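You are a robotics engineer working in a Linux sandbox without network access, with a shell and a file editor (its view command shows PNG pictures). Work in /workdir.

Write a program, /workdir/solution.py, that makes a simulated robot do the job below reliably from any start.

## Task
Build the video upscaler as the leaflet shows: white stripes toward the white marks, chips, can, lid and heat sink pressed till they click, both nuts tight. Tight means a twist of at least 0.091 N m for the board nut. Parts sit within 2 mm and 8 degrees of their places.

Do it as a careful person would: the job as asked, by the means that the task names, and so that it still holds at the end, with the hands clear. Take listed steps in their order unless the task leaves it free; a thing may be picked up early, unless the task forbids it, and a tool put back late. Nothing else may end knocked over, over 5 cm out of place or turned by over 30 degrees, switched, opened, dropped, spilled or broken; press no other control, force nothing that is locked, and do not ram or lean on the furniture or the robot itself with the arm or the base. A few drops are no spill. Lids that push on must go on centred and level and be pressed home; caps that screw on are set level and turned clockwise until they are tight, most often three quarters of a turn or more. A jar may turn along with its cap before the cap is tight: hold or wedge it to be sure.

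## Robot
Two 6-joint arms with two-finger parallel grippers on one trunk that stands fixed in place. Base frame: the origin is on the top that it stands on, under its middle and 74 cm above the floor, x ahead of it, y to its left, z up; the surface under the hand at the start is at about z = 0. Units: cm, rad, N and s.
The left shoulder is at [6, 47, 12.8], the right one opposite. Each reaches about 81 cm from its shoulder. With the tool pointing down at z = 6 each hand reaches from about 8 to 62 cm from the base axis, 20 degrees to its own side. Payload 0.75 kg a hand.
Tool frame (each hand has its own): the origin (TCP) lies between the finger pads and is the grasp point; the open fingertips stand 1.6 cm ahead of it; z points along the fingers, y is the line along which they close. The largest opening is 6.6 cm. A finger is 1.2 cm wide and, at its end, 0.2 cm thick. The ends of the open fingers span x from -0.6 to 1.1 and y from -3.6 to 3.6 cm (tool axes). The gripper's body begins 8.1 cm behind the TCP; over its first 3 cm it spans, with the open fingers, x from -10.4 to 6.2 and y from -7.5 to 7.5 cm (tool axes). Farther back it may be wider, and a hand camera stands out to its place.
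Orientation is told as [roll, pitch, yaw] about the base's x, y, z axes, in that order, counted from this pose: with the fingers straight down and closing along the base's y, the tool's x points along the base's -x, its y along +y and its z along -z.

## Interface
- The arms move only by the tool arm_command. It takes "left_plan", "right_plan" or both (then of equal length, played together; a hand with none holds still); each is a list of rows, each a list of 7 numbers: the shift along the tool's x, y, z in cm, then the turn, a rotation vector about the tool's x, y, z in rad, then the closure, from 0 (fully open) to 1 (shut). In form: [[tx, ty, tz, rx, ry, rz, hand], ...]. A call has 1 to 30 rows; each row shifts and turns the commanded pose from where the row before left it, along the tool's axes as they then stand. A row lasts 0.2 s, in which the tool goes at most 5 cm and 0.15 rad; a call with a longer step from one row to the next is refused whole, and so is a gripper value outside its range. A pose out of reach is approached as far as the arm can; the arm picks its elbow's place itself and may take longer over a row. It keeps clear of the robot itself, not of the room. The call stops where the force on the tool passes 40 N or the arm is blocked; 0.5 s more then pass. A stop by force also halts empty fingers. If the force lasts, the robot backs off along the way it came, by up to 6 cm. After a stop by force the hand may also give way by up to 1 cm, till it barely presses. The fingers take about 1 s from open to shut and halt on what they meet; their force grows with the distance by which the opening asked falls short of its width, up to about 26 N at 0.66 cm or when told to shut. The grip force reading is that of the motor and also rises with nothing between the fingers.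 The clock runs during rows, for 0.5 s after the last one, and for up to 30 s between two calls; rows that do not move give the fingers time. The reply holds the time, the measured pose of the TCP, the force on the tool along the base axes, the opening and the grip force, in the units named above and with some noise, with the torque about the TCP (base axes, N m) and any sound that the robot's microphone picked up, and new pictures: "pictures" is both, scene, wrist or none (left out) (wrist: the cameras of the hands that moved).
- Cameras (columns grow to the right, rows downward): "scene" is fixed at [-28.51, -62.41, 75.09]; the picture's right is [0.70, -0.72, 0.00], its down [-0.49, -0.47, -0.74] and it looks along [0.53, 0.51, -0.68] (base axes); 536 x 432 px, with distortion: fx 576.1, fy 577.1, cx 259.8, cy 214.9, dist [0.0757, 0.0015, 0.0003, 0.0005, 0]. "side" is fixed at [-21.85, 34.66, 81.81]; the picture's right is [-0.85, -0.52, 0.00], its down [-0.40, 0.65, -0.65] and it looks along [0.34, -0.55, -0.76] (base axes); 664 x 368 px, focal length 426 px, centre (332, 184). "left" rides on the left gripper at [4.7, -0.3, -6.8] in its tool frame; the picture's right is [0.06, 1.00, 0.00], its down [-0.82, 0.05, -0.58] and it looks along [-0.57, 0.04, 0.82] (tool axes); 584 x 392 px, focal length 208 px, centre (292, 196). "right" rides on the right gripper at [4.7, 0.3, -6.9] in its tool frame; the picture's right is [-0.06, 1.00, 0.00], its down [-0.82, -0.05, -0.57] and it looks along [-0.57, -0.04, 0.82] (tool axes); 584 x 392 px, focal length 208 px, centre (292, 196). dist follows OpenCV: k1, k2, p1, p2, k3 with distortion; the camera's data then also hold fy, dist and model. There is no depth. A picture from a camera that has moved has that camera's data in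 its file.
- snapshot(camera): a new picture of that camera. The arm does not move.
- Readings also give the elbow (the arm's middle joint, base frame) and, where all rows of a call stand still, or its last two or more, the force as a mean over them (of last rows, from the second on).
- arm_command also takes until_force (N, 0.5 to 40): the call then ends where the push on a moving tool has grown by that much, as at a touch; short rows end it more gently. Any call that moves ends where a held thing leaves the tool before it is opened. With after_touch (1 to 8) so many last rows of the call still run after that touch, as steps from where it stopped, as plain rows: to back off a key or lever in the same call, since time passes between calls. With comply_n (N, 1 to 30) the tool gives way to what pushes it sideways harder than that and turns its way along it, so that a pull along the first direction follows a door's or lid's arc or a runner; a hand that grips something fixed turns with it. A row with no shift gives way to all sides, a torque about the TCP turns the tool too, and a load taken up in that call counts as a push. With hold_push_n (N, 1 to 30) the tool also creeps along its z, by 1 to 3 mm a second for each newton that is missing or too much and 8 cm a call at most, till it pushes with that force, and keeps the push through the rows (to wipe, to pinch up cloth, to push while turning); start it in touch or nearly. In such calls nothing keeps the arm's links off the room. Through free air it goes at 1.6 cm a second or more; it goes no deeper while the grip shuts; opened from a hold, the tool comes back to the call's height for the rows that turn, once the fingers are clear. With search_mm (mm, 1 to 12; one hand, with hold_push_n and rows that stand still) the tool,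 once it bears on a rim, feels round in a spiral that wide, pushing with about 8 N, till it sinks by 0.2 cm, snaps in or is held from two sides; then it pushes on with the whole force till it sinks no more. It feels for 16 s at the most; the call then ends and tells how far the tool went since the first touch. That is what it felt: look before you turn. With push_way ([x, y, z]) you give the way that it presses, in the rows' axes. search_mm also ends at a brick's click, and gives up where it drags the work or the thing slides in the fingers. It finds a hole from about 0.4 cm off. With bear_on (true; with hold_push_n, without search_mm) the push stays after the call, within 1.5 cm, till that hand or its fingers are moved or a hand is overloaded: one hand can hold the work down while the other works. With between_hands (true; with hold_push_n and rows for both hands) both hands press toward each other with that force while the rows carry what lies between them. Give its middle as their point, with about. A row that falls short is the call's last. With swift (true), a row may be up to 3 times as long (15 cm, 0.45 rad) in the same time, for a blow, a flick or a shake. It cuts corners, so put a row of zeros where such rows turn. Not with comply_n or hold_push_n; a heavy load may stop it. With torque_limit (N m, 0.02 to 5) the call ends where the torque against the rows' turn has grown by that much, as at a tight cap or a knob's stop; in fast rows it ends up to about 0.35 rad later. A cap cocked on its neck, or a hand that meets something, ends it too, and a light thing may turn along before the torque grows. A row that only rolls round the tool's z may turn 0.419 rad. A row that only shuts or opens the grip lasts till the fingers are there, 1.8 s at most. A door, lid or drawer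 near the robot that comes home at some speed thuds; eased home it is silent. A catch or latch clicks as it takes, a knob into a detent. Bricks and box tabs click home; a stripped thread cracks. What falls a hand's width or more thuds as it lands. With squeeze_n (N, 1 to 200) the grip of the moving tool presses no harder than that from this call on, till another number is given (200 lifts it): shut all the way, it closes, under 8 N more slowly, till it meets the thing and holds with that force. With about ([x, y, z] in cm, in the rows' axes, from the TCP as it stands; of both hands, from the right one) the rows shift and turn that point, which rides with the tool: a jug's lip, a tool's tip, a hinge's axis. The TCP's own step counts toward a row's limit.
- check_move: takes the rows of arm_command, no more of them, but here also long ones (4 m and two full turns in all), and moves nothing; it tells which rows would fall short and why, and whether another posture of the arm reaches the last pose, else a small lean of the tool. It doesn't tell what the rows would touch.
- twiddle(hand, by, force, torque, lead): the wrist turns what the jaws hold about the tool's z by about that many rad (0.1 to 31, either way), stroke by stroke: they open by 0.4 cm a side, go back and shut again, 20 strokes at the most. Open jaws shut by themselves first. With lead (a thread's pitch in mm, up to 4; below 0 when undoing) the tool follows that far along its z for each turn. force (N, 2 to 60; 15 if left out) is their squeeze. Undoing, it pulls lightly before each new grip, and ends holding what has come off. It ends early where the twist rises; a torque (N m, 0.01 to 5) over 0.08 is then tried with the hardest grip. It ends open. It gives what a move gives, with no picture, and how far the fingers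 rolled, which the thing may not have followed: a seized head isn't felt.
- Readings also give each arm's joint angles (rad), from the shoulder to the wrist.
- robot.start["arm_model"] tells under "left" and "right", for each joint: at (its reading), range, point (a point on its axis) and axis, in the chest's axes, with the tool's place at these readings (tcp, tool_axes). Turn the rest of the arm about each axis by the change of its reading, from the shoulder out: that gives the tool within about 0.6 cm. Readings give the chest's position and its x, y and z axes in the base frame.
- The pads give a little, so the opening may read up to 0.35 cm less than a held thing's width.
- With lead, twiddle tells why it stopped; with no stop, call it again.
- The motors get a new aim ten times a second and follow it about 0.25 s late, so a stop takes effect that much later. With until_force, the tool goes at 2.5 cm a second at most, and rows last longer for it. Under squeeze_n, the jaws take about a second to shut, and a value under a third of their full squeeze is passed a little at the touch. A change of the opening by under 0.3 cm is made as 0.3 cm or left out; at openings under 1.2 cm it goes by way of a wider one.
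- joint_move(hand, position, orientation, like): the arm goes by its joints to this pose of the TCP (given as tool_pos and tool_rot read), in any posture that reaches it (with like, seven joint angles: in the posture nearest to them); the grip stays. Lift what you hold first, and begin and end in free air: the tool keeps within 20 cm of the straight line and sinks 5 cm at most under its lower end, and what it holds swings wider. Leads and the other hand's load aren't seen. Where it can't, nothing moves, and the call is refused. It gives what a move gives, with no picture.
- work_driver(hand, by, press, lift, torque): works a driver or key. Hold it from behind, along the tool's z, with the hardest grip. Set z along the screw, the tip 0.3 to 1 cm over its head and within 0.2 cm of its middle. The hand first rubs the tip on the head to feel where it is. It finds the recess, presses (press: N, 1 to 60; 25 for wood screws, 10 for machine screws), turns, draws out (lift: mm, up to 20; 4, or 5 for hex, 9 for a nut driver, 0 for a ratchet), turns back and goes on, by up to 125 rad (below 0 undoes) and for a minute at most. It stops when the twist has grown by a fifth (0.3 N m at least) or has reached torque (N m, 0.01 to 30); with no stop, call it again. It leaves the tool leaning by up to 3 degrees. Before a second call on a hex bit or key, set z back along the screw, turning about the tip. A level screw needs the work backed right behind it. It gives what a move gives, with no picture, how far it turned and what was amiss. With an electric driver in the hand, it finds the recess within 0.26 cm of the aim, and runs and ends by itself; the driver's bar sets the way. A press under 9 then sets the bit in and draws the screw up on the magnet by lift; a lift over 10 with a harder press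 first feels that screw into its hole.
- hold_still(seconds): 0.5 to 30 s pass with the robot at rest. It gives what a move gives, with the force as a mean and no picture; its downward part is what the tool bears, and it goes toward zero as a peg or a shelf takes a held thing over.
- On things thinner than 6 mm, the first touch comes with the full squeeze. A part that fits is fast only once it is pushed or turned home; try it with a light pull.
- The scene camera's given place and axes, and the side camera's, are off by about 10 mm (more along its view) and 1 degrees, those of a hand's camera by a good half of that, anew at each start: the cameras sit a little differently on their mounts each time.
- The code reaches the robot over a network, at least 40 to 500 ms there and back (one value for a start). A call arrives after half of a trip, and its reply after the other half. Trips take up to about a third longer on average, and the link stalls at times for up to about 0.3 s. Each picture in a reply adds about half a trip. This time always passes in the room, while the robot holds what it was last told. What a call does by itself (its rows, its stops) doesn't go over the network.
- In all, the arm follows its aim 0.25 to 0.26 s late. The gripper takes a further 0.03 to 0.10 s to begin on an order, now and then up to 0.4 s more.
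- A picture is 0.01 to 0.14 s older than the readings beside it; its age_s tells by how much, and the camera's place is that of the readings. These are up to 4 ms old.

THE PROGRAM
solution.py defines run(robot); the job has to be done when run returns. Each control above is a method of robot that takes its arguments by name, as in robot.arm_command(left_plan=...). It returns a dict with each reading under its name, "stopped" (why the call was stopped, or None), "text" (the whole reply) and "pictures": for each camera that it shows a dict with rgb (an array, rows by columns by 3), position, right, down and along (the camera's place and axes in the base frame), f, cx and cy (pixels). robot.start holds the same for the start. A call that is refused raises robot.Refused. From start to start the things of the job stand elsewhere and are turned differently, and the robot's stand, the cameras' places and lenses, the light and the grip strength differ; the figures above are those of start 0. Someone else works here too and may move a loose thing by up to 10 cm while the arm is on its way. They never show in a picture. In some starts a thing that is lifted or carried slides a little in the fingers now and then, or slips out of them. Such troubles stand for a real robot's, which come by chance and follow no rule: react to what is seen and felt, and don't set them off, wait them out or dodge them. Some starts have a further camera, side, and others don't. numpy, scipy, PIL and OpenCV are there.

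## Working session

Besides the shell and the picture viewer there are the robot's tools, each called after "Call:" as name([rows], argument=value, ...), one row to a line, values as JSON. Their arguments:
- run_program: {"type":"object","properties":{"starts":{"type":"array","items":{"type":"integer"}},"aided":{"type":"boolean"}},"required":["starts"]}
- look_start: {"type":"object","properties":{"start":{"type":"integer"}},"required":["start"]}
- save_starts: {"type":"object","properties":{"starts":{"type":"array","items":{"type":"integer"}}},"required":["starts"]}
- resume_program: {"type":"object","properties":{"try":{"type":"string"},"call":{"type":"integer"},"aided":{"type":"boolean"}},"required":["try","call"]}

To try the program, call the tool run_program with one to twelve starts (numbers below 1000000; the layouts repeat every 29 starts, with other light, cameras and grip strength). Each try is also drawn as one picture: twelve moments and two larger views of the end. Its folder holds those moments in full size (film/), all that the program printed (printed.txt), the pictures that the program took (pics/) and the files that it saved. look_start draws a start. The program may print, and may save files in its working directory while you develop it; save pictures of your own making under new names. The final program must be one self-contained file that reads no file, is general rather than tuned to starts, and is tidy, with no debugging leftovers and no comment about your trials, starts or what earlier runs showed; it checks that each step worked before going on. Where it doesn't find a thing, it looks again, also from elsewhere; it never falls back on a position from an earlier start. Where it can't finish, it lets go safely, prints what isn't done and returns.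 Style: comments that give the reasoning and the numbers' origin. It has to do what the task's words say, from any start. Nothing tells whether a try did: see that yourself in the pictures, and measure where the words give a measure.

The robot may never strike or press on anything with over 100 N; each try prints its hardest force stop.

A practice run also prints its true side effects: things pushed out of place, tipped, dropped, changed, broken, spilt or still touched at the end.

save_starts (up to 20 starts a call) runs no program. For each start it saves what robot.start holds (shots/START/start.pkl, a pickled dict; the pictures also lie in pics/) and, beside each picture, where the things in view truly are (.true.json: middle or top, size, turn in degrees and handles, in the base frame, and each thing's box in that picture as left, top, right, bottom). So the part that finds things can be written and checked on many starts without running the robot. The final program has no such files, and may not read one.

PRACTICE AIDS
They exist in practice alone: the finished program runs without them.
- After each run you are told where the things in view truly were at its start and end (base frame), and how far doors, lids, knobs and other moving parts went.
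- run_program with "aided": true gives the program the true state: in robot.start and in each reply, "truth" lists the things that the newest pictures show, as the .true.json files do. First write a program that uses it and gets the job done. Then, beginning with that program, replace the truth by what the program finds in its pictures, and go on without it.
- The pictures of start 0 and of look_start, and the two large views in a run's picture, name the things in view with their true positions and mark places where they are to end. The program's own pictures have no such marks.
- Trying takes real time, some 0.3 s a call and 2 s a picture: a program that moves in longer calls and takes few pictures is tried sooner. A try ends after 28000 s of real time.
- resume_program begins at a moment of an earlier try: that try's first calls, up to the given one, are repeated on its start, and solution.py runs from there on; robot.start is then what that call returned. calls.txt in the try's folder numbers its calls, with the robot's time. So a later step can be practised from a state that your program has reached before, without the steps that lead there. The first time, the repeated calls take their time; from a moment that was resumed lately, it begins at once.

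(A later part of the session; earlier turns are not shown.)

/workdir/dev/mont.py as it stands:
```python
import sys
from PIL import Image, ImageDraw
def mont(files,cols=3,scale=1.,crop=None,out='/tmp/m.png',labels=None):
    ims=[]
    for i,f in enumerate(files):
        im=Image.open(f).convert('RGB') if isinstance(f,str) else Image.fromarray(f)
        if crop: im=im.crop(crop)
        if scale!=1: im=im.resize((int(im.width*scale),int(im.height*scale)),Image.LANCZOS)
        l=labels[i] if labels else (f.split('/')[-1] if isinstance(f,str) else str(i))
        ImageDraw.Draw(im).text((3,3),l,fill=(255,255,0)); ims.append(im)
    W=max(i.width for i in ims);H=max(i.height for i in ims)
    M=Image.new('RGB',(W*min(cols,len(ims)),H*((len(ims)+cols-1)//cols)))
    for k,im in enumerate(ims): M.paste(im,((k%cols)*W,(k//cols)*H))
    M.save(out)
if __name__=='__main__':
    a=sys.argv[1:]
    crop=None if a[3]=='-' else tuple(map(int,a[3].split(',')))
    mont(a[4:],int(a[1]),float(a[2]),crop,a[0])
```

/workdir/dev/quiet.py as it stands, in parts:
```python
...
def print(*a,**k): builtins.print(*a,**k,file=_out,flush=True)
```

```bash
cd /workdir; cat src/b_see.py; cat src/d_parts.py; cat dev/lib.py; cat dev/quiet.py
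```

```text
# -------------------------------------------------------------------------------------- seeing
FOCAL, CENTRE = 207.8, np.array([291.5, 195.5])  # the hand camera, in OpenCV's pixel counting


def project(to_camera, points):
    p = carry(to_camera, points)
    return CENTRE + FOCAL * p[..., :2] / np.maximum(p[..., 2:], 0.5)


def sample(image, pixels):
    pixels = pixels.astype(np.float32)
    return cv2.remap(image, pixels[..., 0], pixels[..., 1], cv2.INTER_CUBIC,
                     borderMode=cv2.BORDER_REPLICATE)


def inside(image, pixels, margin=2):
    size = np.array(image.shape[1::-1])
    return np.all((pixels >= margin) & (pixels < size - 1 - margin), axis=-1)


def peak_offset(a, b, c):
    """Where the parabola through three equally spaced values has its top."""
    return 0.5 * (a - c) / np.minimum(a - 2 * b + c, -1e-9)


def fit_pose(camera, guess, prior, spread, points, pixels, normals, scale):
    """The pose that puts each model point on its line (pixel, normal) in the picture.

    The fit is robust beyond `scale` px, and is held to the pose `prior` by `spread`, one
    standard deviation for each part of the twist. Returns it with the misses in px.
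    """
    view = inverse(camera)

    def misses(v):
        return np.sum((project(view @ prior @ from_twist(v), points) - pixels) * normals, axis=1)

    v = to_twist(inverse(prior) @ guess)
    for _ in range(6):
        miss = misses(v)
        jac = np.array([(misses(v + d) - miss) / 1e-5 for d in np.eye(6) * 1e-5]).T
        weight = 1 / (scale ** 2 + miss ** 2)
        hold = 1 / np.square(spread)
        v = v - np.linalg.solve((jac.T * weight) @ jac + np.diag(hold),
                                (jac.T * weight) @ miss + hold * v)
    return prior @ from_twist(v), misses(v)


def edge(a, b, outward, step=0.1, trim=0.1):
    """Points along a straight edge, each with the edge's way and its outward side (n x 3 x 3)."""
    a, b = np.array(a, float), np.array(b, float)
    length = np.linalg.norm(b - a)
    along, count = (b - a) / length, max(1, int((length - 2 * trim) / step) + 1)
    return np.array([[(a + b) / 2 + s * along, along, outward]
                     for s in (np.arange(count) - (count - 1) / 2) * step])


def outline(corners, z=0.0, step=0.1, trim=0.1):
    """The edges of a level polygon that runs anticlockwise."""
    sides = []
    for a, b in zip(corners, np.roll(corners, -1, axis=0)):
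        outward = np.array([b[1] - a[1], a[0] - b[0], 0]) / np.linalg.norm(b - a)
        sides.append(edge((*a, z), (*b, z), outward, step, trim))
    return np.concatenate(sides)


def box(x0, x1, y0, y1):
    return np.array([(x0, y0), (x1, y0), (x1, y1), (x0, y1)], float)


def ring(x, y, radius, count):
    """A polygon whose sides touch a circle."""
    angles = 2 * np.pi * (np.arange(count) + 0.5) / count
    return [x, y] + radius / np.cos(np.pi / count) * np.c_[np.cos(angles), np.sin(angles)]


def find_edges(channel, to_camera, edges, reach, either=False):
    """For each model edge, the steepest outward fall (or change) of a channel within `reach` px.

    Returns the pixels, the edges' normals in the picture and the slopes found.
    """
    at = project(to_camera, edges[:, 0])
    along, outward = (project(to_camera, edges[:, 0] + 0.01 * edges[:, k]) - at for k in (1, 2))
    along /= np.linalg.norm(along, axis=1, keepdims=True) + 1e-12
    normal = along[:, ::-1] * [1, -1]
    normal *= np.sign(np.sum(normal * outward, axis=1, keepdims=True))
    steps = np.arange(-reach - 1, reach + 1.01, 0.5)
    line = at[:, None] + steps[:, None] * normal[:, None]
    profile = sum(sample(channel, line + k * along[:, None]) for k in (-1, 0, 1)) / 3
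    fall = profile[:, :-2] - profile[:, 2:]
    fall = np.abs(fall) if either else fall
    rows, best = np.arange(len(at)), fall[:, 1:-1].argmax(axis=1) + 1
    a, b, c = (fall[rows, best + k] for k in (-1, 0, 1))
    good = (b >= a) & (b >= c) & inside(channel, at)
    shift = steps[best + 1] + 0.5 * np.clip(peak_offset(a, b, c), -1, 1)
    return at + shift[:, None] * normal, normal, b * good


# The board's frame: origin at the middle of the printed board's top, x away from the white marks.
BOARD_TOP = 1.4  # cm above the bench
BOARD_EDGE = box(-9.2, 9.2, -6.2, 6.2)
# What covers the blue print: three chip sockets, the can's socket, the fence and the header.
BOARD_COVERED = [box(-8.2, -2.3, 3.0, 5.0), box(-8.4, -4.5, -1.0, 1.0), box(-8.4, -4.5, -5.0, -3.0),
                 box(-1.9, 0.7, -4.9, -3.5), box(-1.9, 1.5, -1.6, 1.2), box(6.4, 7.2, -1.3, 1.3)]
# The print's free-standing solder pads: x, y and the number of dots, which stand in a row along y.
PADS = np.array([
    (-8.74, -1.12, 2), (-8.73, 3.26, 1), (-8.22, -1.47, 2), (-8.10, 1.94, 3), (-8.03, 1.40, 1),
    (-7.39, 2.28, 3), (-6.55, -1.45, 2), (-5.42, 1.61, 2), (-4.82, 2.68, 2), (-4.22, -5.67, 1),
    (-4.18, 2.59, 3), (-3.93, -4.28, 3), (-3.88, 1.76, 3), (-3.48, -5.89, 1), (-3.22, 1.86, 2),
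    (-2.71, 2.35, 3), (-2.66, -4.17, 2), (-2.44, -0.27, 2), (-2.21, 5.30, 3), (-2.12, -5.88, 1),
    (-2.04, 2.63, 2), (-1.60, -2.85, 1), (-1.51, 2.71, 3), (-1.01, 2.85, 1), (-0.62, -2.22, 3),
    (0.20, -2.61, 1), (0.34, 5.89, 1), (0.38, 3.55, 3), (0.76, -2.01, 2), (1.24, -3.55, 2),
    (1.27, 4.98, 2), (1.41, -4.63, 2), (1.56, -2.93, 3), (1.73, 2.64, 3), (1.76, 0.16, 2),
    (1.79, -1.57, 2), (2.02, -2.29, 2), (2.12, 1.38, 2), (2.12, -4.47, 3), (2.19, -0.22, 2),
    (2.29, 3.45, 1), (2.37, -2.64, 1), (2.55, 5.89, 1), (2.56, 2.99, 3), (2.79, -4.42, 1),
    (2.95, 2.27, 3), (2.99, -2.44, 2), (3.61, 5.80, 1), (3.83, 2.85, 3), (4.00, 3.69, 2),
    (4.48, -3.58, 3), (5.27, 3.87, 3), (5.28, -1.73, 1), (5.49, -3.31, 1), (5.99, 4.90, 1),
    (6.31, 1.64, 2), (6.32, 2.68, 2), (6.34, -1.84, 2), (6.48, 3.24, 2), (7.00, -3.42, 3),
    (7.13, -1.98, 3), (7.54, -4.56, 3), (7.76, -0.93, 1), (7.83, -0.19, 1), (7.91, -1.86, 3),
    (8.06, 0.72, 2), (8.14, -0.31, 3), (8.39, -3.29, 3), (8.51, -1.65, 3), (8.75, 3.97, 3)])
PAD_POINTS = PADS * [1, 1, 0]
DOT_PITCH, DOT_SIGMA = 0.125, 0.035  # cm; a dot of 0.14 cm is taken as a Gaussian


def blueness(rgb):
    r, g, b = np.moveaxis(rgb.astype(np.float32), -1, 0)
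    return (b - np.maximum(r, g)) / (b + 20)


def find_pads(red, to_camera, reach):
    """Matches a drawing of each pad within `reach` px. Returns the pads found and their pixels."""
    at = project(to_camera, PAD_POINTS)
    slope = np.stack([project(to_camera, PAD_POINTS + d) - at for d in np.eye(3)[:2] * 0.01], -1)
    slope /= 0.01
    found, pixels = [], []
    for k in np.flatnonzero(inside(red, at, reach + 14)):
        count, jac = int(PADS[k, 2]), slope[k]
        blur = DOT_SIGMA ** 2 * jac @ jac.T + 0.7 ** 2 * np.eye(2)
        dots = np.outer((np.arange(count) - (count - 1) / 2) * DOT_PITCH, jac[:, 1])
        w, h = np.minimum(12, np.ceil(np.abs(dots[0]) + 3 * np.sqrt(np.diag(blur)))).astype(int)
        u, v = np.round(at[k]).astype(int)
        grid = np.stack(np.meshgrid(np.arange(u - w, u + w + 1), np.arange(v - h, v + h + 1)), -1)
        d = grid[:, :, None] - at[k] - dots
        drawing = np.exp(-0.5 * np.sum(d @ np.linalg.inv(blur) * d, axis=-1)).sum(axis=-1)
        window = red[v - h - reach:v + h + reach + 1, u - w - reach:u + w + reach + 1]
        score = cv2.matchTemplate(window, drawing.astype(np.float32), cv2.TM_CCOEFF_NORMED)
        j, i = np.unravel_index(score.argmax(), score.shape)
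        if score[j, i] > 0.75 and 0 < min(i, j) and max(i, j) < 2 * reach:
            fine = [peak_offset(*score[j, i - 1:i + 2]), peak_offset(*score[j - 1:j + 2, i])]
            found.append(k)
            pixels.append(at[k] + [i - reach, j - reach] + fine)
    return np.array(found, int), np.reshape(pixels, (-1, 2))


def fit_board(rgb, camera, guess, spread, reaches=(5, 2)):
    """The board's pose from its pads, with the pads that agree on it and their pixels."""
    red, board = rgb[..., 0].astype(np.float32), guess
    for reach in reaches:
        found, pixels = find_pads(red, inverse(camera) @ board, reach)
        if len(found) < 6:
            return guess, found, pixels
        lines = (np.repeat(PAD_POINTS[found], 2, axis=0), np.repeat(pixels, 2, axis=0),
                 np.tile(np.eye(2), (len(found), 1)))
        for scale in (reach / 2, 0.2):
            board, miss = fit_pose(camera, board, guess, spread, *lines, scale)
    good = np.linalg.norm(miss.reshape(-1, 2), axis=1) < 0.6
    return board, found[good], pixels[good]


def bench_grid(middle, half, z, step):
    """Points of a level square, as rows along y by columns along x."""
    ticks = np.arange(-half, half + step / 2, step)
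    x, y = np.meshgrid(middle[0] + ticks, middle[1] + ticks)
    return np.stack([x, y, np.full_like(x, z)], axis=-1)


def draw(shapes, half, step, yaw):
    """A top view of filled polygons (corners, value), turned by yaw, on a grid as bench_grid's."""
    n = int(round(half / step))
    image = np.zeros((2 * n + 1, 2 * n + 1), np.float32)
    turn = level(0, 0, 0, yaw)[:2, :2]
    for corners, value in shapes:
        fixed = np.round((corners @ turn.T / step + n) * 16).astype(np.int32)
        cv2.fillConvexPoly(image, fixed, float(value), shift=4)
    return image


def search_board(rgb, camera, middle, half):
    """The board's pose with no guess but a patch of bench; the camera may be some degrees off."""
    blue, step = blueness(rgb), 0.25
    grid = bench_grid(middle, half + 13, BOARD_TOP, step)
    pixels = project(inverse(camera), grid)
    top = (sample(blue, pixels) > 0.12) * inside(blue, pixels).astype(np.float32)
    # Blue counts for the board where its print is, and against it on the rim and the sockets.
    shapes = [(box(-10.7, 10.7, -7.7, 7.7), -1), (BOARD_EDGE, 1)]
    shapes += [(corners, -1) for corners in BOARD_COVERED]
    tries = []
    for yaw in np.radians(np.arange(0, 360, 4)):
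        score = cv2.matchTemplate(top, draw(shapes, 13, step, yaw), cv2.TM_CCORR)
        j, i = np.unravel_index(score.argmax(), score.shape)
        tries.append((score[j, i], level(*grid[j + 52, i + 52], yaw)))
    rough = max(tries, key=lambda t: t[0])[1]
    edges, spread = outline(BOARD_EDGE, 0, 0.4, 0.6), [2, 2, 1.5, 0.1, 0.1, 0.2]
    fits = []
    for guess in (rough, rough @ level(0, 0, 0, np.pi)):  # only the pads tell the ends apart
        board = guess
        for reach in (12, 6, 3):
            pixels, normals, fall = find_edges(blue, inverse(camera) @ board, edges, reach)
            good = fall > 0.03
            board, _ = fit_pose(camera, board, guess, spread, edges[good, 0], pixels[good],
                                normals[good], reach / 4)
        fits.append(fit_board(rgb, camera, board, spread, (4, 3, 2)))
    return max(fits, key=lambda fit: len(fit[1]))


# --------------------------------------------------------------------------------------- parts
# A part's frame has its origin at the middle of its top, x away from the stripe, z up.


def prism(corners, top=0.0, foot=None):
    return np.array([(x, y, z) for z in {top, top if foot is None else foot} for x, y in corners])


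def slab(half_x, half_y):
    return box(-half_x, half_x, -half_y, half_y)


def grey(rgb):
    return rgb.astype(np.float32).mean(axis=2, keepdims=True)


def colour(rgb):
    return rgb.astype(np.float32)


@dataclass
class Kind:
    """What is known of a kind of part; lengths in cm, measured in close pictures of it."""
    name: str
    width: float  # where the jaws take it
    tall: float  # from its foot to its top
    stand: float  # the foam under it in the tray
    depth: float  # how far below its top the fingertips go
    symmetry: int  # how often it looks the same in a full turn; 0 if it is round
    regions: list  # each is some convex bodies of one shade, the later covering the earlier
    shades: list  # of the ground and the regions: one row for each way that light may fall
    patch: np.ndarray  # the body whose picture is searched for
    core: np.ndarray  # the body whose picture is fitted; it leaves out rims that may glint
    channel: object = grey


def chip(name, half, text):
    top, patch = slab(half, 0.69), prism(slab(half + 0.2, 0.89), 0, -0.35)
    stripe = box(0.135 - half, 0.5 - half, -0.62, 0.62)
    regions = [[prism(top, 0, -0.35)], [prism(top)], [prism(box(*line)) for line in text],
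               [prism(stripe)]]
    return Kind(name, 1.38, 0.65, 0.5, 0.3, 1, regions, [(130, 70, 40, 80, 210)], patch, patch)


LONG_CHIP = chip("long scaler chip", 2.575, [(-1.45, 1.85, 0.08, 0.44), (-0.85, 1.25, -0.44, -0.08)])
FRAME_CHIP = chip("frame store chip", 1.575, [(-0.85, 1.25, 0.06, 0.33), (-0.6, 1.0, -0.33, -0.06)])
CAN = Kind("clock can", 1.27, 0.8, 0.5, 0.4, 1,
           [[prism(slab(1.0, 0.6))], [prism(box(-0.47, 0.83, -0.26, 0.26))],
            [prism(box(-0.38, -0.05, -0.11, 0.11)), prism(box(0.07, 0.74, -0.12, 0.12))],
            [prism(box(-0.93, -0.55, -0.48, 0.48))]],
           [(125, metal, 185, 110, 205) for metal in (110, 150, 210)],
           prism(slab(1.2, 0.8)), prism(box(-0.8, 0.8, -0.45, 0.45)))
LID = Kind("shield lid", 3.0, 0.8, 0.0, 0.5, 2,
           [[prism(ring(x, y, 0.1, 8)) for x in (-1, 0, 1) for y in (-0.6, 0.6)]],
           [(130, 40)], prism(slab(1.45, 1.1)), prism(slab(1.45, 1.1)))
SINK = Kind("heat sink", 1.3, 2.2, 0.0, 1.0, 2,
            [[prism(slab(1.18, 0.67), 0, -2.2)], [prism(slab(1.18, 0.67))]],
            [(130, 35, 35)], prism(slab(1.4, 0.9)), prism(slab(1.4, 0.9), 0.1, -2.3))
OUTPUT = Kind("output board", 4.1, 1.5, 0.0, 0.9, 1,
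              [[prism(box(-0.55, 0.55, y - 0.45, y + 0.45))] for y in (1.38, 0, -1.38)],
              [((40, 40, 40), (190, 35, 35), (200, 200, 200), (190, 150, 25))],
              prism(slab(0.75, 2.0)), prism(slab(0.75, 2.0)), colour)
NUT = Kind("board nut", 1.5, 1.2, 0.0, 0.8, 0,
           [[prism(ring(0, 0, 0.75, 24), 0, -1.2)], [prism(ring(0, 0, 0.74, 24))],
            [prism(ring(0, 0, 0.26, 12))]],
           [((140, 140, 140), (160, 120, 40), np.multiply((120, 90, 25), shine), (70, 55, 20))
            for shine in (1, 1.9)], prism(ring(0, 0, 0.95, 16)), prism(ring(0, 0, 0.95, 16)), colour)


@dataclass
class View:
    rgb: np.ndarray
    camera: np.ndarray
    hidden: np.ndarray  # the pixels that the fingers cover


def correlate(layers, patterns):
    return sum(cv2.matchTemplate(layer, pattern.astype(np.float32), cv2.TM_CCORR)
               for layer, pattern in zip(layers, patterns))


def search_part(kind, view, middle, half, yaws, step=0.08):
    """Matches drawings of the part with a top view of a level square, in each of some turns.

    Logarithms of the shades are compared, less a plane for the light; a likeness of 1 means the
    same pattern at the same contrast. Returns the best places as (likeness, pose), in order.
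    """
    n = int(np.linalg.norm(kind.patch[:, :2], axis=1).max() / step) + 2
    grid = bench_grid(middle, half + n * step, middle[2], step)
    pixels = project(inverse(view.camera), grid)
    unseen = (~inside(view.rgb, pixels) | (sample(view.hidden, pixels) > 0)).astype(np.float32)
    top = cv2.GaussianBlur(sample(kind.channel(view.rgb), pixels), (0, 0), 0.04 / step)
    layers = np.array(cv2.split(np.log((np.maximum(top, 0) + 20) / 100)))
    hull = cv2.convexHull(kind.patch[:, :2].astype(np.float32))[:, 0]
    shapes = [(body[body[:, 2] == 0, :2], k + 1) for k, bodies in enumerate(kind.regions)
              for body in bodies]
    scores = []
    for yaw in yaws:
        mask = draw([(hull, 1)], n * step, step, yaw)
        y, x = np.indices(mask.shape)
        light = np.linalg.qr(np.c_[mask.ravel(), (mask * x).ravel(), (mask * y).ravel()])[0]
        own = correlate([np.sum(layers ** 2, axis=0)], [mask])
        for plane in light.T:
            own -= correlate([layers.sum(axis=0)], [plane.reshape(mask.shape)]) ** 2 / len(layers)
        labels = draw(shapes, (n + 1 / 3) * step, step / 3, yaw).astype(int)
        likeness = []
        for shades in kind.shades:
            drawing = cv2.GaussianBlur(np.array(shades, np.float32)[labels], (0, 0), 0.24 / step)
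            drawing = np.log(np.array(cv2.split(drawing[1::3, 1::3])) + 20) * mask
            drawing -= (light @ (light.T @ drawing.mean(axis=0).ravel())).reshape(mask.shape)
            likeness.append(2 * correlate(layers, drawing) / (np.abs(own) + np.sum(drawing ** 2)))
        scores.append(np.max(likeness, axis=0) * (correlate([unseen], [mask]) < 0.1 * mask.sum()))
    best, turn = np.max(scores, axis=0), np.argmax(scores, axis=0)
    found = []
    for _ in range(4):
        j, i = np.unravel_index(best.argmax(), best.shape)
        found.append((best[j, i], level(*grid[j + n, i + n], yaws[turn[j, i]])))
        cv2.circle(best, (int(i), int(j)), int(1.3 / step), 0.0, -1)
    return found


def depth_in(body, to_camera, pixels):
    """How far each pixel lies inside the outline of a convex body, in px."""
    corners = project(to_camera, body)
    corners = corners[cv2.convexHull(corners.astype(np.float32), returnPoints=False)[:, 0]]
    along = np.roll(corners, -1, axis=0) - corners
    inward = along[:, ::-1] * [-1, 1] / (np.linalg.norm(along, axis=1, keepdims=True) + 1e-9)
    return (pixels @ inward.T - np.sum(corners * inward, axis=1)).min(axis=1)


def shares(kind, to_camera, pixels, blur):
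    """A column for each region's share of each pixel, and three for a sloping ground."""
    columns = [sum(expit(1.7 * depth_in(body, to_camera, pixels) / blur) for body in bodies)
               for bodies in kind.regions]
    return np.c_[np.transpose(columns), np.ones(len(pixels)), (pixels - pixels.mean(axis=0)) / 50]


def fit_part(kind, views, guess, spread, blurs=(1.6, 1.0, 1.0)):
    """The pose at which a part's regions, each of whatever shade suits it, explain the pictures.

    `spread` says how far each part of the twist may go. Returns the pose and the share of the
    last picture's variation that it explains.
    """
    spread = np.array(spread, float) * [1, 1, 1, 1, 1, kind.symmetry > 0]
    free, v = np.flatnonzero(spread), np.zeros(6)
    for blur in blurs:
        patches = []
        for view in views:
            to_camera = inverse(view.camera) @ guess
            corners = project(to_camera @ from_twist(v), kind.core)
            low = np.clip(corners.min(axis=0), 0, view.rgb.shape[1::-1]).astype(int)
            high = np.clip(corners.max(axis=0) + 1, 0, view.rgb.shape[1::-1]).astype(int)
            pixels = np.mgrid[low[0]:high[0], low[1]:high[1]].reshape(2, -1).T
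            keep = depth_in(kind.core, to_camera @ from_twist(v), pixels) > 0
            pixels = pixels[keep & (view.hidden[pixels[:, 1], pixels[:, 0]] == 0)]
            if len(pixels) < 50:
                return guess, 0.0
            # The camera's own blur is about 0.87 px.
            soft = cv2.GaussianBlur(kind.channel(view.rgb), (0, 0), np.sqrt(blur ** 2 - 0.75))
            values = soft[pixels[:, 1], pixels[:, 0]].reshape(len(pixels), -1)
            patches.append((to_camera, pixels, values, np.ones((len(pixels), 1))))
        for _ in range(3):
            normal, right = np.diag(1 / spread[free] ** 2), -v[free] / spread[free] ** 2
            for to_camera, pixels, values, weight in patches:
                columns = shares(kind, to_camera @ from_twist(v), pixels, blur)
                solver = np.linalg.pinv(columns * weight, 1e-4)
                shades = solver @ (values * weight)
                miss = values - columns @ shades
                noise = 1.5 * np.median(np.abs(miss)) + 0.5
                jac = []
                for d in np.eye(6)[free] * 1e-3:
                    change = shares(kind, to_camera @ from_twist(v + d), pixels, blur) - columns
                    change = change @ shades * weight / 1e-3
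                    jac.append((change - (columns * weight) @ (solver @ change)).ravel())
                jac = np.array(jac) / (4 * noise)  # neighbouring pixels are far from independent
                normal += jac @ jac.T
                right += jac @ (miss * weight).ravel() / (4 * noise)
                weight[:] = (1 + np.mean(miss ** 2, axis=1, keepdims=True) / (2.5 * noise) ** 2) ** -0.5
            v[free] += np.linalg.solve(normal, right)
    fit_part.dbg=[pixels, values, columns @ shades, shades, np.sqrt(np.diag(np.linalg.inv(normal)))] #DBG
    return guess @ from_twist(v), 1 - np.mean(miss ** 2) / np.mean(values.var(axis=0) + 1)


import sys,pickle,time;sys.path.insert(0,'/workdir/dev')
import glob
for _f in sorted(glob.glob('/workdir/src/[a-d]_*.py')): exec(open(_f).read())
from mont import mont
np.set_printoptions(precision=3,suppress=True,linewidth=170)
def zoom(rgb,crop,s=5,gam=.7):
    x0,y0,x1,y1=crop;im=cv2.resize(rgb[y0:y1,x0:x1],None,fx=s,fy=s,interpolation=cv2.INTER_CUBIC)
    im=((im/255.)**gam*255).astype(np.uint8)
    return im,(lambda p:tuple(np.round((np.asarray(p)-[x0-.5,y0-.5])*s-.5).astype(int).tolist()))

KINDS=[LONG_CHIP,FRAME_CHIP,CAN,LID,SINK,OUTPUT,NUT]
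class _A: pass
def lview(l,mount,m=2):
    a=_A();a.gap=l['gap'];a.mount=mount
    return View(l['rgb'],l['cam'],behind_fingers(a,l['rgb'].shape,m))
def ortho(l,P,hx,hy,s=100):
    x,y=np.meshgrid(np.arange(-hx,hx,1/s),np.arange(hy,-hy,-1/s))
    o=sample(l['rgb'],project(inverse(l['cam'])@P,np.stack([x,y,0*x],-1)));o=((o/255.)**.7*255).astype(np.uint8)
    for xx in np.arange(-5,5,.5):
        for yy in np.arange(-5,5,.5): cv2.circle(o,(int((xx+hx)*s),int((hy-yy)*s)),1+(xx==0 and yy==0),(255,0,0),-1)
    return o

import builtins
_out=open('dbg.txt','w')
def print(*a,**k): builtins.print(*a,**k,file=_out,flush=True)
```

```bash
cd /workdir; ls runs; ls runs/022_start3 runs/022_start3/film; cat runs/022_start3/dbg.txt | cut -c1-260
```

```text
003_start1
004_start3
005_start31
006_start3
006_start31
007_start31
008_start0
008_start3
009_start0
009_start3
010_start3
011_start3
012_start3
013_start3
014_start3
015_start2
016_start2
017_start2
018_start9
019_start2
020_start2
021_start2
022_start3
022_start9
runs/022_start3:
calls.txt
dbg.txt
film
film.png
log.pkl
pics
printed.txt
solution.py

runs/022_start3/film:
00_0s.png
01_38s.png
02_82s.png
03_119s.png
04_184s.png
05_256s.png
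06_390s.png
07_538s.png
08_661s.png
09_773s.png
10_958s.png
11_1079s.png
find_board 51 [18.17   3.214  1.235  0.032  0.016 -1.461]
fingers [-0.003  0.002  0.047  0.    -0.     0.037]
survey 7 0.19 0.71 [-0.     0.004 -0.002  0.005  0.019  0.063] [-0.641 -0.031 -0.526  0.01   0.009 -0.001] [18.393  2.006  1.4    0.     0.    -1.519]
cramped 1.5450617175973989 0.0 -7.2759575e-14 [-0.5 -1.5  0. ]
  board 41 [-0.005  0.005  0.007 -0.003  0.001 -0.001]
  down 14 144|1) (0 4 142|2) (1 1 134|2) (-1 2 114|2) (1 3 103|3) (1 -2 95|2) (0 -1 74|2) (-2 -1 65|1) (0 -7 49|2) (2 -5 35|2) (1 -3 26|1) (1 1 10|2) (0 0 -1|2) [2. 0. 5.]
slide gap 2.59
find_board 49 [18.256  0.734  1.409  0.001  0.005 -1.537]
== long scaler chip 67.8
 cand long scaler chip 0.85 [ 21.1 -20.2] -84 | 0.84 [ 21.1 -20.2] -84 | 0.65 [ 24.2 -33.8] 85 | 0.65 [ 22.8 -35.2] -179 | 0.63 [ 15.4 -30.5] -179
 measure 0.90 0.86 [ 21.227 -20.142   1.55 ] -89.2
 measure 0.91 0.87 [ 21.208 -20.169   1.55 ] -88.9
  down 13  (4 16 140|2) (1 -1 126|3) (-6 -4 113|2) (-6 1 107|2) (-6 -1 95|3) (-7 -4 83|2) (-7 -4 71|2) (-4 -1 50|1) (7 3 41|2) (8 3 26|2) (8 0 13|2) (7 -4 -1|2) [ 3. -2.  0.]
 pick z 1.47 closing [-0.039  0.075  0.001] held [-0.103  0.012  0.02   0.     0.003  0.004] 0.88 1.48
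  board 22 [-0.024 -0.049  0.016 -0.003  0.001 -0.001]
  in hand [-0.01   0.002 -0.001] 0.76 1.48
  down 18 (-11 6 119|2) (-8 6 101|2) (-10 5 89|1) (4 4 80|2) (4 6 66|1) (3 2 52|1) (6 -3 40|2) (6 -1 28|1) (3 1 26|2) (0 3 23|2) (1 1 10|3) (1 3 9|6) (0 6 7|11) [-13.   2.   2.]
  board 24 [ 0.035  0.032  0.005 -0.003  0.001  0.001]
  down 35 |2) (-5 -5 108|1) (-5 -1 105|1) (-4 2 103|2) (-6 3 90|2) (-6 0 71|2) (-4 4 63|1) (-2 3 53|1) (0 -3 39|2) (1 -1 29|2) (2 2 16|4) (1 2 15|7) (1 2 12|12) [-15.   4.  -0.]
   EXTRA 149.8 snap None
  press  (2 2 11|13) 0.06 [-0.73 -0.68 16.28] 1
== frame store chip 152.9
 cand frame store chip 0.91 [ 12.  -19.4] -84 | 0.90 [ 16.6 -19.3] -93 | 0.89 [ 16.5 -19.3] -84 | 0.89 [ 16.5 -19.3] -84 | 0.87 [ 12.  -19.4] -93
 measure 0.94 0.93 [ 12.15  -19.271   1.55 ] -89.1
 measure 0.93 0.92 [ 12.146 -19.296   1.55 ] -88.5
  down 12 |2) (5 19 146|2) (6 -2 128|2) (2 -5 117|3) (6 5 104|3) (-3 0 92|2) (-4 5 81|2) (-4 4 66|3) (-2 2 57|2) (-4 -2 45|2) (-5 1 30|2) (0 2 16|3) (-1 -1 3|2) [ 3.  1. -0.]
 pick z 1.47 closing [-0.041  0.019  0.003] held [-0.104  0.025  0.096 -0.     0.006  0.003] 0.94 1.48
  board 21 [-0.017 -0.012  0.026 -0.003  0.001 -0.   ]
  in hand [-0.002  0.006  0.004] 0.91 1.48
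  down 15  (4 0 126|-0) (-5 14 125|2) (-6 17 122|2) (-6 12 97|1) (-9 -9 55|1) (-9 -8 53|2) (-7 -2 51|1) (-7 4 50|1) (1 8 46|2) (2 10 36|2) (3 7 21|1) (4 -1 9|9) [-8. -1. -7.]
  board 23 [-0.006 -0.002  0.015 -0.003  0.002 -0.   ]
  down 31  171|2) (5 -2 139|1) (5 0 136|2) (5 3 129|2) (5 8 126|2) (3 7 113|2) (5 -1 94|2) (4 0 84|2) (2 0 75|2) (4 -3 56|1) (0 4 49|2) (-1 2 40|1) (-1 2 40|11) [-22.  -2.   2.]
  press 1 2 40|10) (-2 2 40|15) (-2 3 40|17) (0 1 40|20) (-1 1 40|24) (-2 2 40|25) (-3 2 40|28) (-1 1 40|27) 0.4 [ 0.65  1.26 34.14] 0
== frame store chip 244.7
 cand frame store chip 0.91 [ 12.  -19.4] -84 | 0.90 [ 16.6 -19.3] -93 | 0.89 [ 16.5 -19.3] -84 | 0.89 [ 16.5 -19.3] -84 | 0.87 [ 12.  -19.4] -93
 measure 0.93 0.92 [ 16.886 -19.191   1.55 ] -89.7
 measure 0.93 0.92 [ 16.904 -19.215   1.55 ] -89.3
  down 13 |1) (1 -6 124|1) (-7 5 124|1) (-4 15 111|2) (-8 15 98|3) (-1 6 86|2) (-2 4 73|2) (3 -5 59|3) (2 -4 42|1) (4 -3 25|3) (2 -1 16|2) (2 0 10|2) (1 4 -6|2) [-7.  1. -5.]
 pick z 1.47 closing [-0.031 -0.056 -0.002] held [ 0.027  0.02   0.077  0.002 -0.007 -0.001] 0.93 1.48
  board 23 [-0.016 -0.02  -0.012 -0.002  0.002  0.   ]
  in hand [-0.004  0.008  0.003] 0.9 1.48
  down 16  131|0) (-12 18 111|1) (-11 1 76|1) (-11 5 74|2) (-11 3 62|0) (2 3 57|1) (4 5 45|2) (4 -1 34|1) (4 0 32|1) (4 3 24|1) (3 5 19|1) (5 3 13|7) (5 3 12|9) [-15.   4.  -0.]
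  board 24 [ 0.025  0.015 -0.003 -0.003  0.001 -0.001]
  down 33  -8 116|1) (-4 -3 114|1) (-3 4 109|2) (-3 14 106|3) (-3 8 86|2) (-4 1 64|2) (-4 -3 60|2) (-3 0 47|2) (-4 1 42|2) (-6 1 43|9) (-6 1 43|10) (-1 8 40|12) [-18.  -3.  -2.]
  press  (0 8 40|15) (0 8 40|17) (0 8 39|17) (0 8 39|18) (0 8 39|26) (-1 9 39|26) (-1 8 39|30) 0.39 [ 0.01  1.64 36.29] 0
== clock can 336.2
 cand clock can 0.84 [  7.5 -19.3] -84 | 0.76 [  7.5 -19.2] -93 | 0.76 [  7.5 -19.2] -93 | 0.72 [  7.5 -17.7] 94 | 0.71 [  7.4 -17.8] 103
 measure 0.80 0.92 [  7.946 -19.051   1.7  ] -89.7
 measure 0.81 0.94 [  7.955 -19.047   1.7  ] -89.7
  down 11 (52 -9 140|1) (10 -17 115|0) (3 -24 101|1) (-7 -17 81|1) (-8 -9 64|1) (-8 7 58|1) (-7 20 56|1) (0 30 52|2) (6 11 33|2) (2 8 27|2) (3 3 16|3) (4 2 5|3) [-11.  -2.  -6.]
 pick z 1.71 closing [-0.036  0.042 -0.025] held [-0.033  0.003 -0.     0.002 -0.01  -0.025] 0.9 1.15
  board 37 [-0.025  0.027 -0.004 -0.004  0.001  0.001]
  in hand [ 0.015 -0.007  0.013] 0.91 1.15
  down 16 3 1 102|0) (-5 12 97|2) (-5 20 95|2) (-5 13 79|2) (-7 14 67|0) (-11 3 39|1) (-11 -1 27|7) (-11 -1 27|10) (3 2 18|4) (-1 -2 3|3) (-2 -1 2|6) (-2 2 2|8) [-17.  -7.  -3.]
  board 39 [-0.019  0.016  0.015 -0.004  0.001  0.   ]
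  down 29 28|2) (0 -5 119|3) (0 2 104|2) (0 4 91|1) (0 5 78|2) (3 1 66|3) (1 -3 54|2) (1 -5 37|2) (1 -10 15|2) (1 -10 14|4) (0 -9 14|8) (0 -9 13|9) (0 -9 13|12) [-3.  3. -0.]
   EXTRA 410.2 snap None
  press  (-1 -9 12|14) 0.02 [ -1.95 -10.12  17.56] 1
== shield lid 413.3
 cand shield lid 0.70 [  8.5 -25.2] 94 | 0.56 [  8.4 -25.2] 94
 measure 0.81 0.95 [  8.929 -24.981   1.2  ] -90.0
 measure 0.88 0.81 [  8.988 -24.974   1.2  ] -90.2
  down 11  4 144|2) (9 -6 123|1) (-8 -24 100|-0) (-11 -19 88|2) (-3 17 85|2) (-2 21 81|2) (-1 13 68|3) (-2 2 51|2) (2 0 42|2) (2 -4 29|3) (5 0 16|3) (4 -1 -4|2) [-9.  1. -3.]
 pick z 1.20 closing [0.014 0.037 0.005] held [-0.016  0.001  0.065 -0.001 -0.009  0.003] 0.88 2.92
  board 38 [ 0.008 -0.028  0.009 -0.002  0.    -0.001]
  in hand [0.007 0.002 0.   ] 0.89 2.92
   EXTRA 457.3 snap None
  down 20 117|2) (-6 2 103|1) (-6 6 95|1) (-5 7 91|1) (0 -4 70|1) (-1 -11 61|1) (-1 -2 54|2) (4 0 45|1) (2 0 31|2) (2 2 19|2) (2 2 17|6) (2 2 16|9) (-4 -2 7|11) [-11.  -0.  -3.]
  board 39 [ 0.02   0.001  0.001 -0.001  0.001 -0.001]
  down 30  2 135|2) (4 4 119|2) (4 4 110|1) (-1 -1 94|3) (0 0 86|2) (3 3 68|2) (1 -3 55|2) (1 -6 35|0) (1 -3 21|1) (2 -2 9|6) (2 -2 9|8) (2 -2 9|10) (2 -2 9|13) [-12.   3.  -1.]
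  press  (1 -3 9|13) (1 -2 9|19) (0 -2 9|20) (0 -2 9|24) (0 -2 9|23) (0 -1 9|25) 0.09 [-1.1  -5.19 28.64] 0
== heat sink 502.4
 cand heat sink 0.97 [ 14.1 -25.1] 94 | 0.92 [ 14.  -25.1] 85 | 0.79 [ 16.4 -19.6] 85 | 0.79 [ 16.4 -20.3] 94 | 0.79 [ 16.4 -20. ] 94
 measure 0.02 0.78 [ 13.626 -24.163   2.6  ] -96.5
 cand heat sink 0.91 [  9.2 -20.9] 94 | 0.90 [  9.3 -20.9] 94 | 0.82 [  9.4 -22.2] 103 | 0.80 [  9.2 -20.9] 94 | 0.68 [ 23.5 -35.2] 0
 measure 0.97 0.94 [  9.119 -20.921   2.6  ] -89.6
 measure 0.96 0.95 [  9.097 -20.92    2.6  ] -89.4
  down 11  (53 -9 139|3) (8 -35 94|-1) (-4 -29 81|0) (-3 5 80|1) (-9 7 70|0) (2 2 62|1) (3 13 52|2) (4 22 50|3) (3 11 35|2) (1 -1 19|2) (4 3 7|2) (1 4 -3|3) [-12.  -3.  -2.]
 pick z 2.61 closing [ 0.007 -0.031 -0.005] held [ 0.021 -0.002  0.081  0.003 -0.011 -0.006] 0.98 1.22
  board 41 [-0.021 -0.     0.017 -0.003  0.001  0.001]
  in hand [-0.023 -0.002  0.006] 0.73 1.22
  down 35 152|2) (-2 -2 145|1) (-1 -1 133|2) (-1 1 121|3) (2 1 112|2) (1 0 91|3) (4 -1 84|3) (3 1 68|2) (0 2 57|3) (2 0 41|2) (2 0 39|7) (2 0 38|10) (2 0 38|13) [-14.   3.   1.]
  board 45 [ 0.007  0.002  0.016 -0.002  0.002  0.   ]
  down 30 5 154|2) (1 3 145|2) (-1 2 123|2) (0 2 118|2) (0 5 108|2) (0 -3 84|2) (-1 2 79|2) (1 1 70|2) (-1 2 53|1) (0 0 44|4) (0 3 42|8) (0 4 41|11) (0 4 41|14) [-9.  6. -3.]
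   EXTRA 611.0 snap None
  press  (2 2 40|16) (2 2 39|17) 0.31 [-0.24 -1.72 18.76] 1
== output board 614.1
 cand output board 0.95 [ 12.8 -31.4] -93
 measure 0.98 0.97 [ 12.753 -31.433   1.9  ] -90.2
 measure 0.97 0.95 [ 12.78  -31.454   1.9  ] -90.2
  down 10  (57 16 144|2) (10 10 119|1) (-14 -7 98|-0) (-6 -3 93|2) (1 10 86|1) (1 11 69|3) (3 -2 59|2) (3 4 46|2) (3 5 28|2) (3 1 18|3) (3 5 3|2) [-5.  1. -3.]
 pick z 1.83 closing [-0.001 -0.017 -0.001] held [ 0.07   0.005 -0.005 -0.001 -0.005 -0.003] 0.95 4.07
  board 22 [-0.037  0.017  0.012 -0.     0.001 -0.   ]
  in hand [ 0.003 -0.003  0.003] 0.95 4.07
  down 21 (0 -5 94|2) (1 2 91|1) (2 3 84|2) (1 5 77|2) (4 1 66|2) (4 1 58|3) (2 1 41|2) (4 -1 28|1) (3 -1 18|2) (4 -5 5|1) (2 -5 -3|9) (1 -3 -3|10) (1 -2 -3|12) [-15.   3.  -4.]
== board nut 663.4
 cand board nut 0.89 [ 21.9 -27.2] 0 | 0.88 [ 22.  -27.1] 0 | 0.87 [ 22.  -32.3] 0 | 0.55 [  9.  -19.6] 0
 measure 0.91 0.86 [ 21.977 -27.175   1.6  ] -90.0
 measure 0.89 0.79 [ 21.979 -27.154   1.6  ] -90.0
  down 12 3) (-2 -4 121|1) (-6 -14 105|2) (-2 11 99|1) (0 18 93|2) (0 12 87|2) (2 9 75|2) (0 7 63|2) (-2 3 53|2) (-2 2 39|2) (-1 -2 29|2) (0 2 11|2) (2 -2 -4|2) [-5.  4.  0.]
 pick z 1.66 closing [-0.016  0.076  0.   ] held [-0.011  0.038  0.079 -0.004 -0.009  0.   ] 0.71 1.37
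  board 12 [ 0.021  0.029  0.033 -0.002 -0.001 -0.001]
  in hand [0.018 0.015 0.   ] 0.62 1.37
  down 16  (-5 12 154|0) (-6 22 150|2) (-6 8 123|1) (-2 -2 111|1) (-1 6 111|2) (2 -1 95|2) (5 -2 84|1) (1 2 72|2) (0 2 52|5) (0 2 52|8) (0 2 51|10) (-1 3 51|14) [-9.  2.  5.]
   EXTRA 842.4 None stopped in row 6 (right hand): the torque grew by the amount asked; the commanded pose is now the measured one
  creep 15 1.22 0.03 0.017
  creep 15 1.11 0.087 0.017
  creep 15 0.99 0.105 0.017
  creep 15 0.87 0.11 0.017
  creep 15 0.76 0.165 0.017
  nut 15 [-0.195 -0.203 -0.246  0.01  -0.003 -0.466]
== board nut 877.1
 cand board nut 0.89 [ 21.9 -27.2] 0 | 0.88 [ 22.  -27.1] 0 | 0.87 [ 22.  -32.3] 0 | 0.55 [  9.  -19.6] 0
 measure 0.92 0.84 [ 21.978 -32.36    1.6  ] -90.0
 measure 0.89 0.75 [ 21.993 -32.347   1.6  ] -90.0
  down 11  (-4 6 148|2) (-4 3 128|3) (-2 3 118|2) (1 -6 93|1) (-2 0 86|2) (1 4 76|1) (2 4 71|2) (2 2 61|2) (2 4 42|2) (1 -4 30|2) (1 -2 17|3) (1 -6 3|2) [ 0. -1. -4.]
 pick z 1.64 closing [-0.007 -0.023  0.   ] held [-0.098  0.043  0.039  0.004  0.003 -0.004] 0.68 1.37
  board 11 [ 0.076 -0.106  0.006 -0.     0.002 -0.012]
  in hand [ 0.025 -0.026  0.   ] 0.55 1.37
  down 14 0 160|3) (-8 7 134|1) (-8 6 132|1) (-9 8 128|2) (-7 2 113|2) (-2 -3 101|2) (-1 -1 88|1) (3 -1 72|2) (3 -3 55|7) (3 -3 55|10) (3 -3 55|11) (3 -3 55|14) [ 3.  4. -4.]
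   EXTRA 1059.4 None stopped in row 7 (right hand): the torque grew by the amount asked; the commanded pose is now the measured one
  creep 15 1.07 0.117 -0.002
  creep 15 0.96 0.153 -0.002
  nut 15 [ 0.057 -0.22  -0.145 -0.012 -0.    -0.251]
```

View /workdir/start0/pics/000_scene.png

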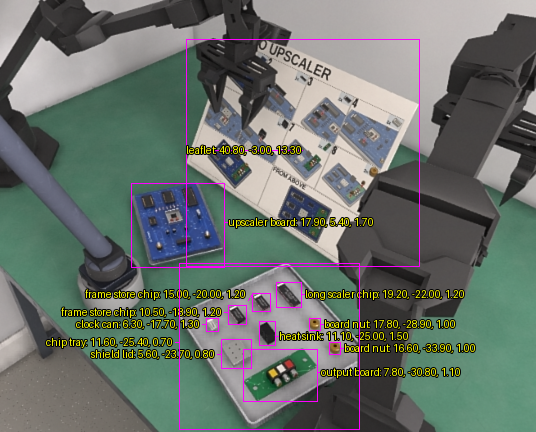

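```bash
cd /workdir; cat dev/mont.py; cat > dev/v1.py <<'EOF'
exec(open('dev/lib.py').read())
LOG,board,_,off,mount=pickle.load(open('runs/022_start3/log.pkl','rb'))
for i,l in enumerate(LOG): print(i,l['tag'][:6],l['tool'][:3,3].round(1),end=' | ')
ims=[LOG[i]['rgb'] for i in (9,11,len(LOG)-1,len(LOG)-2)]
mont(ims,2,'dev/o.png') if 0 else cv2.imwrite('dev/o.png',np.vstack([np.hstack(ims[:2]),np.hstack(ims[2:])])[...,::-1])
print(LOG[-1]['truth'][:2])
EOF
python3 dev/v1.py; cat runs/022_start3/printed.txt | head -20; python3 -c "
import pickle;s=pickle.load(open('shots/0/start.pkl','rb'));print(s['arm_model']['right']['range'],s['arm_model']['right']['at'])"
```

```text
import sys
from PIL import Image, ImageDraw
def mont(files,cols=3,scale=1.,crop=None,out='/tmp/m.png',labels=None):
    ims=[]
    for i,f in enumerate(files):
        im=Image.open(f).convert('RGB') if isinstance(f,str) else Image.fromarray(f)
        if crop: im=im.crop(crop)
        if scale!=1: im=im.resize((int(im.width*scale),int(im.height*scale)),Image.LANCZOS)
        l=labels[i] if labels else (f.split('/')[-1] if isinstance(f,str) else str(i))
        ImageDraw.Draw(im).text((3,3),l,fill=(255,255,0)); ims.append(im)
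    W=max(i.width for i in ims);H=max(i.height for i in ims)
    M=Image.new('RGB',(W*min(cols,len(ims)),H*((len(ims)+cols-1)//cols)))
    for k,im in enumerate(ims): M.paste(im,((k%cols)*W,(k//cols)*H))
    M.save(out)
if __name__=='__main__':
    a=sys.argv[1:]
    crop=None if a[3]=='-' else tuple(map(int,a[3].split(',')))
    mont(a[4:],int(a[1]),float(a[2]),crop,a[0])
0 survey [17.1  0.9 15.3] | 1 survey [18.4  3.3  8.9] | 2 survey [16.7 -1.1  8.1] | 3 survey [22.7 -0.4  8.9] | 4 survey [22.3 -5.3 14.2] | 5 survey [16.4 -5.6  7.9] | 6 survey [21.2  2.6 10.8] | 7 scan [14.3 -6.8 14.7] | 8 scan [ 13.3 -14.7  14.7] | 9 scan [ 13.2 -21.7  14.9] | 10 scan [ 13.2 -28.8  14.9] | 11 scan [19.  -5.3  5.7] | 12 scan [17.2  1.  15.3] | 13 long s [ 21.3 -16.6   7.1] | 14 long s [ 21.7 -20.1   5.5] | 15 long s [ 21.3 -20.5   2.7] | 16 long s [22.4  5.3  5.4] | 17 long s [22.7  5.7  5.9] | 18 frame  [ 12.2 -15.9   6.8] | 19 frame  [ 12.5 -19.3   5.3] | 20 frame  [ 12.1 -19.6   2.7] | 21 frame  [18.3  6.3  5.3] | 22 frame  [18.6  6.7  5.8] | 23 frame  [ 17.2 -15.9   7. ] | 24 frame  [ 17.4 -19.3   5.4] | 25 frame  [ 16.8 -19.4   2.7] | 26 frame  [14.3  6.2  5.2] | 27 frame  [14.7  6.5  5.9] | 28 clock  [  7.8 -15.9   7. ] | 29 clock  [  8.4 -19.4   5.4] | 30 clock  [  8.  -19.4   2.9] | 31 clock  [14.4  0.2  5.3] | 32 clock  [14.4  0.7  5.8] | 33 shield [  8.7 -21.9   6.4] | 34 shield [  9.4 -25.2   4.9] | 35 shield [  9.  -25.3   2.2] | 36 shield [18.3  0.4  5.4] | 37 shield [18.3  0.7  5.6] | 38 heat s [ 14.4 -21.8   7.9] | 39 heat s [14.4 -7.3 15. ] | 40 heat s [ 13.4 -15.   14.6] | 41 heat s [ 13.5 -22.1  14.6] | 42 heat s [ 13.5 -29.   14.7] | 43 heat s [  9.3 -18.1   7.9] | 44 heat s [  9.7 -21.2   6.2] | 45 heat s [  9.1 -21.2   3.1] | 46 heat s [22.9 -1.   8.1] | 47 heat s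 [22.7 -0.7  7.3] | 48 output [ 13.6 -28.2   7.1] | 49 output [ 13.4 -31.7   5.6] | 50 output [ 12.8 -31.7   2.5] | 51 output [18.9 -6.7  6.4] | 52 board  [ 22.4 -23.9   6.9] | 53 board  [ 22.6 -27.3   5.4] | 54 board  [ 22.  -27.2   2.4] | 55 board  [23.1 -6.3  6.2] | 56 board  [ 22.1 -29.    6.8] | 57 board  [ 22.1 -32.5   5.3] | 58 board  [ 21.9 -32.5   2.4] | 59 board  [13.9 -6.6  5.9] | 60 board  [17.  -3.2 15.8] | [{'name': 'upscaler board', 'centre': [18.6, 0.5, 1.7], 'size': [19.6, 13.6, 3.3], 'yaw': -88.0, 'tilt': 0, 'foot_top_z': [0.0, 3.3]}, {'name': 'output board', 'centre': [18.8, -6.2, 2.9], 'size': [3.8, 10.6, 1.5], 'yaw': -89.0, 'tilt': 0, 'foot_top_z': [2.2, 3.7]}]
[[-3.05433, 3.05433], [-1.81514, 1.22173], [0.0, 0.0], [0.03491, 3.10669], [-3.05433, 3.05433], [-1.8326, 2.19911], [-3.05433, 3.05433]] [0.21066, -0.23021, 0.0, 1.67499, 0.00035, 1.71077, 0.207]
```

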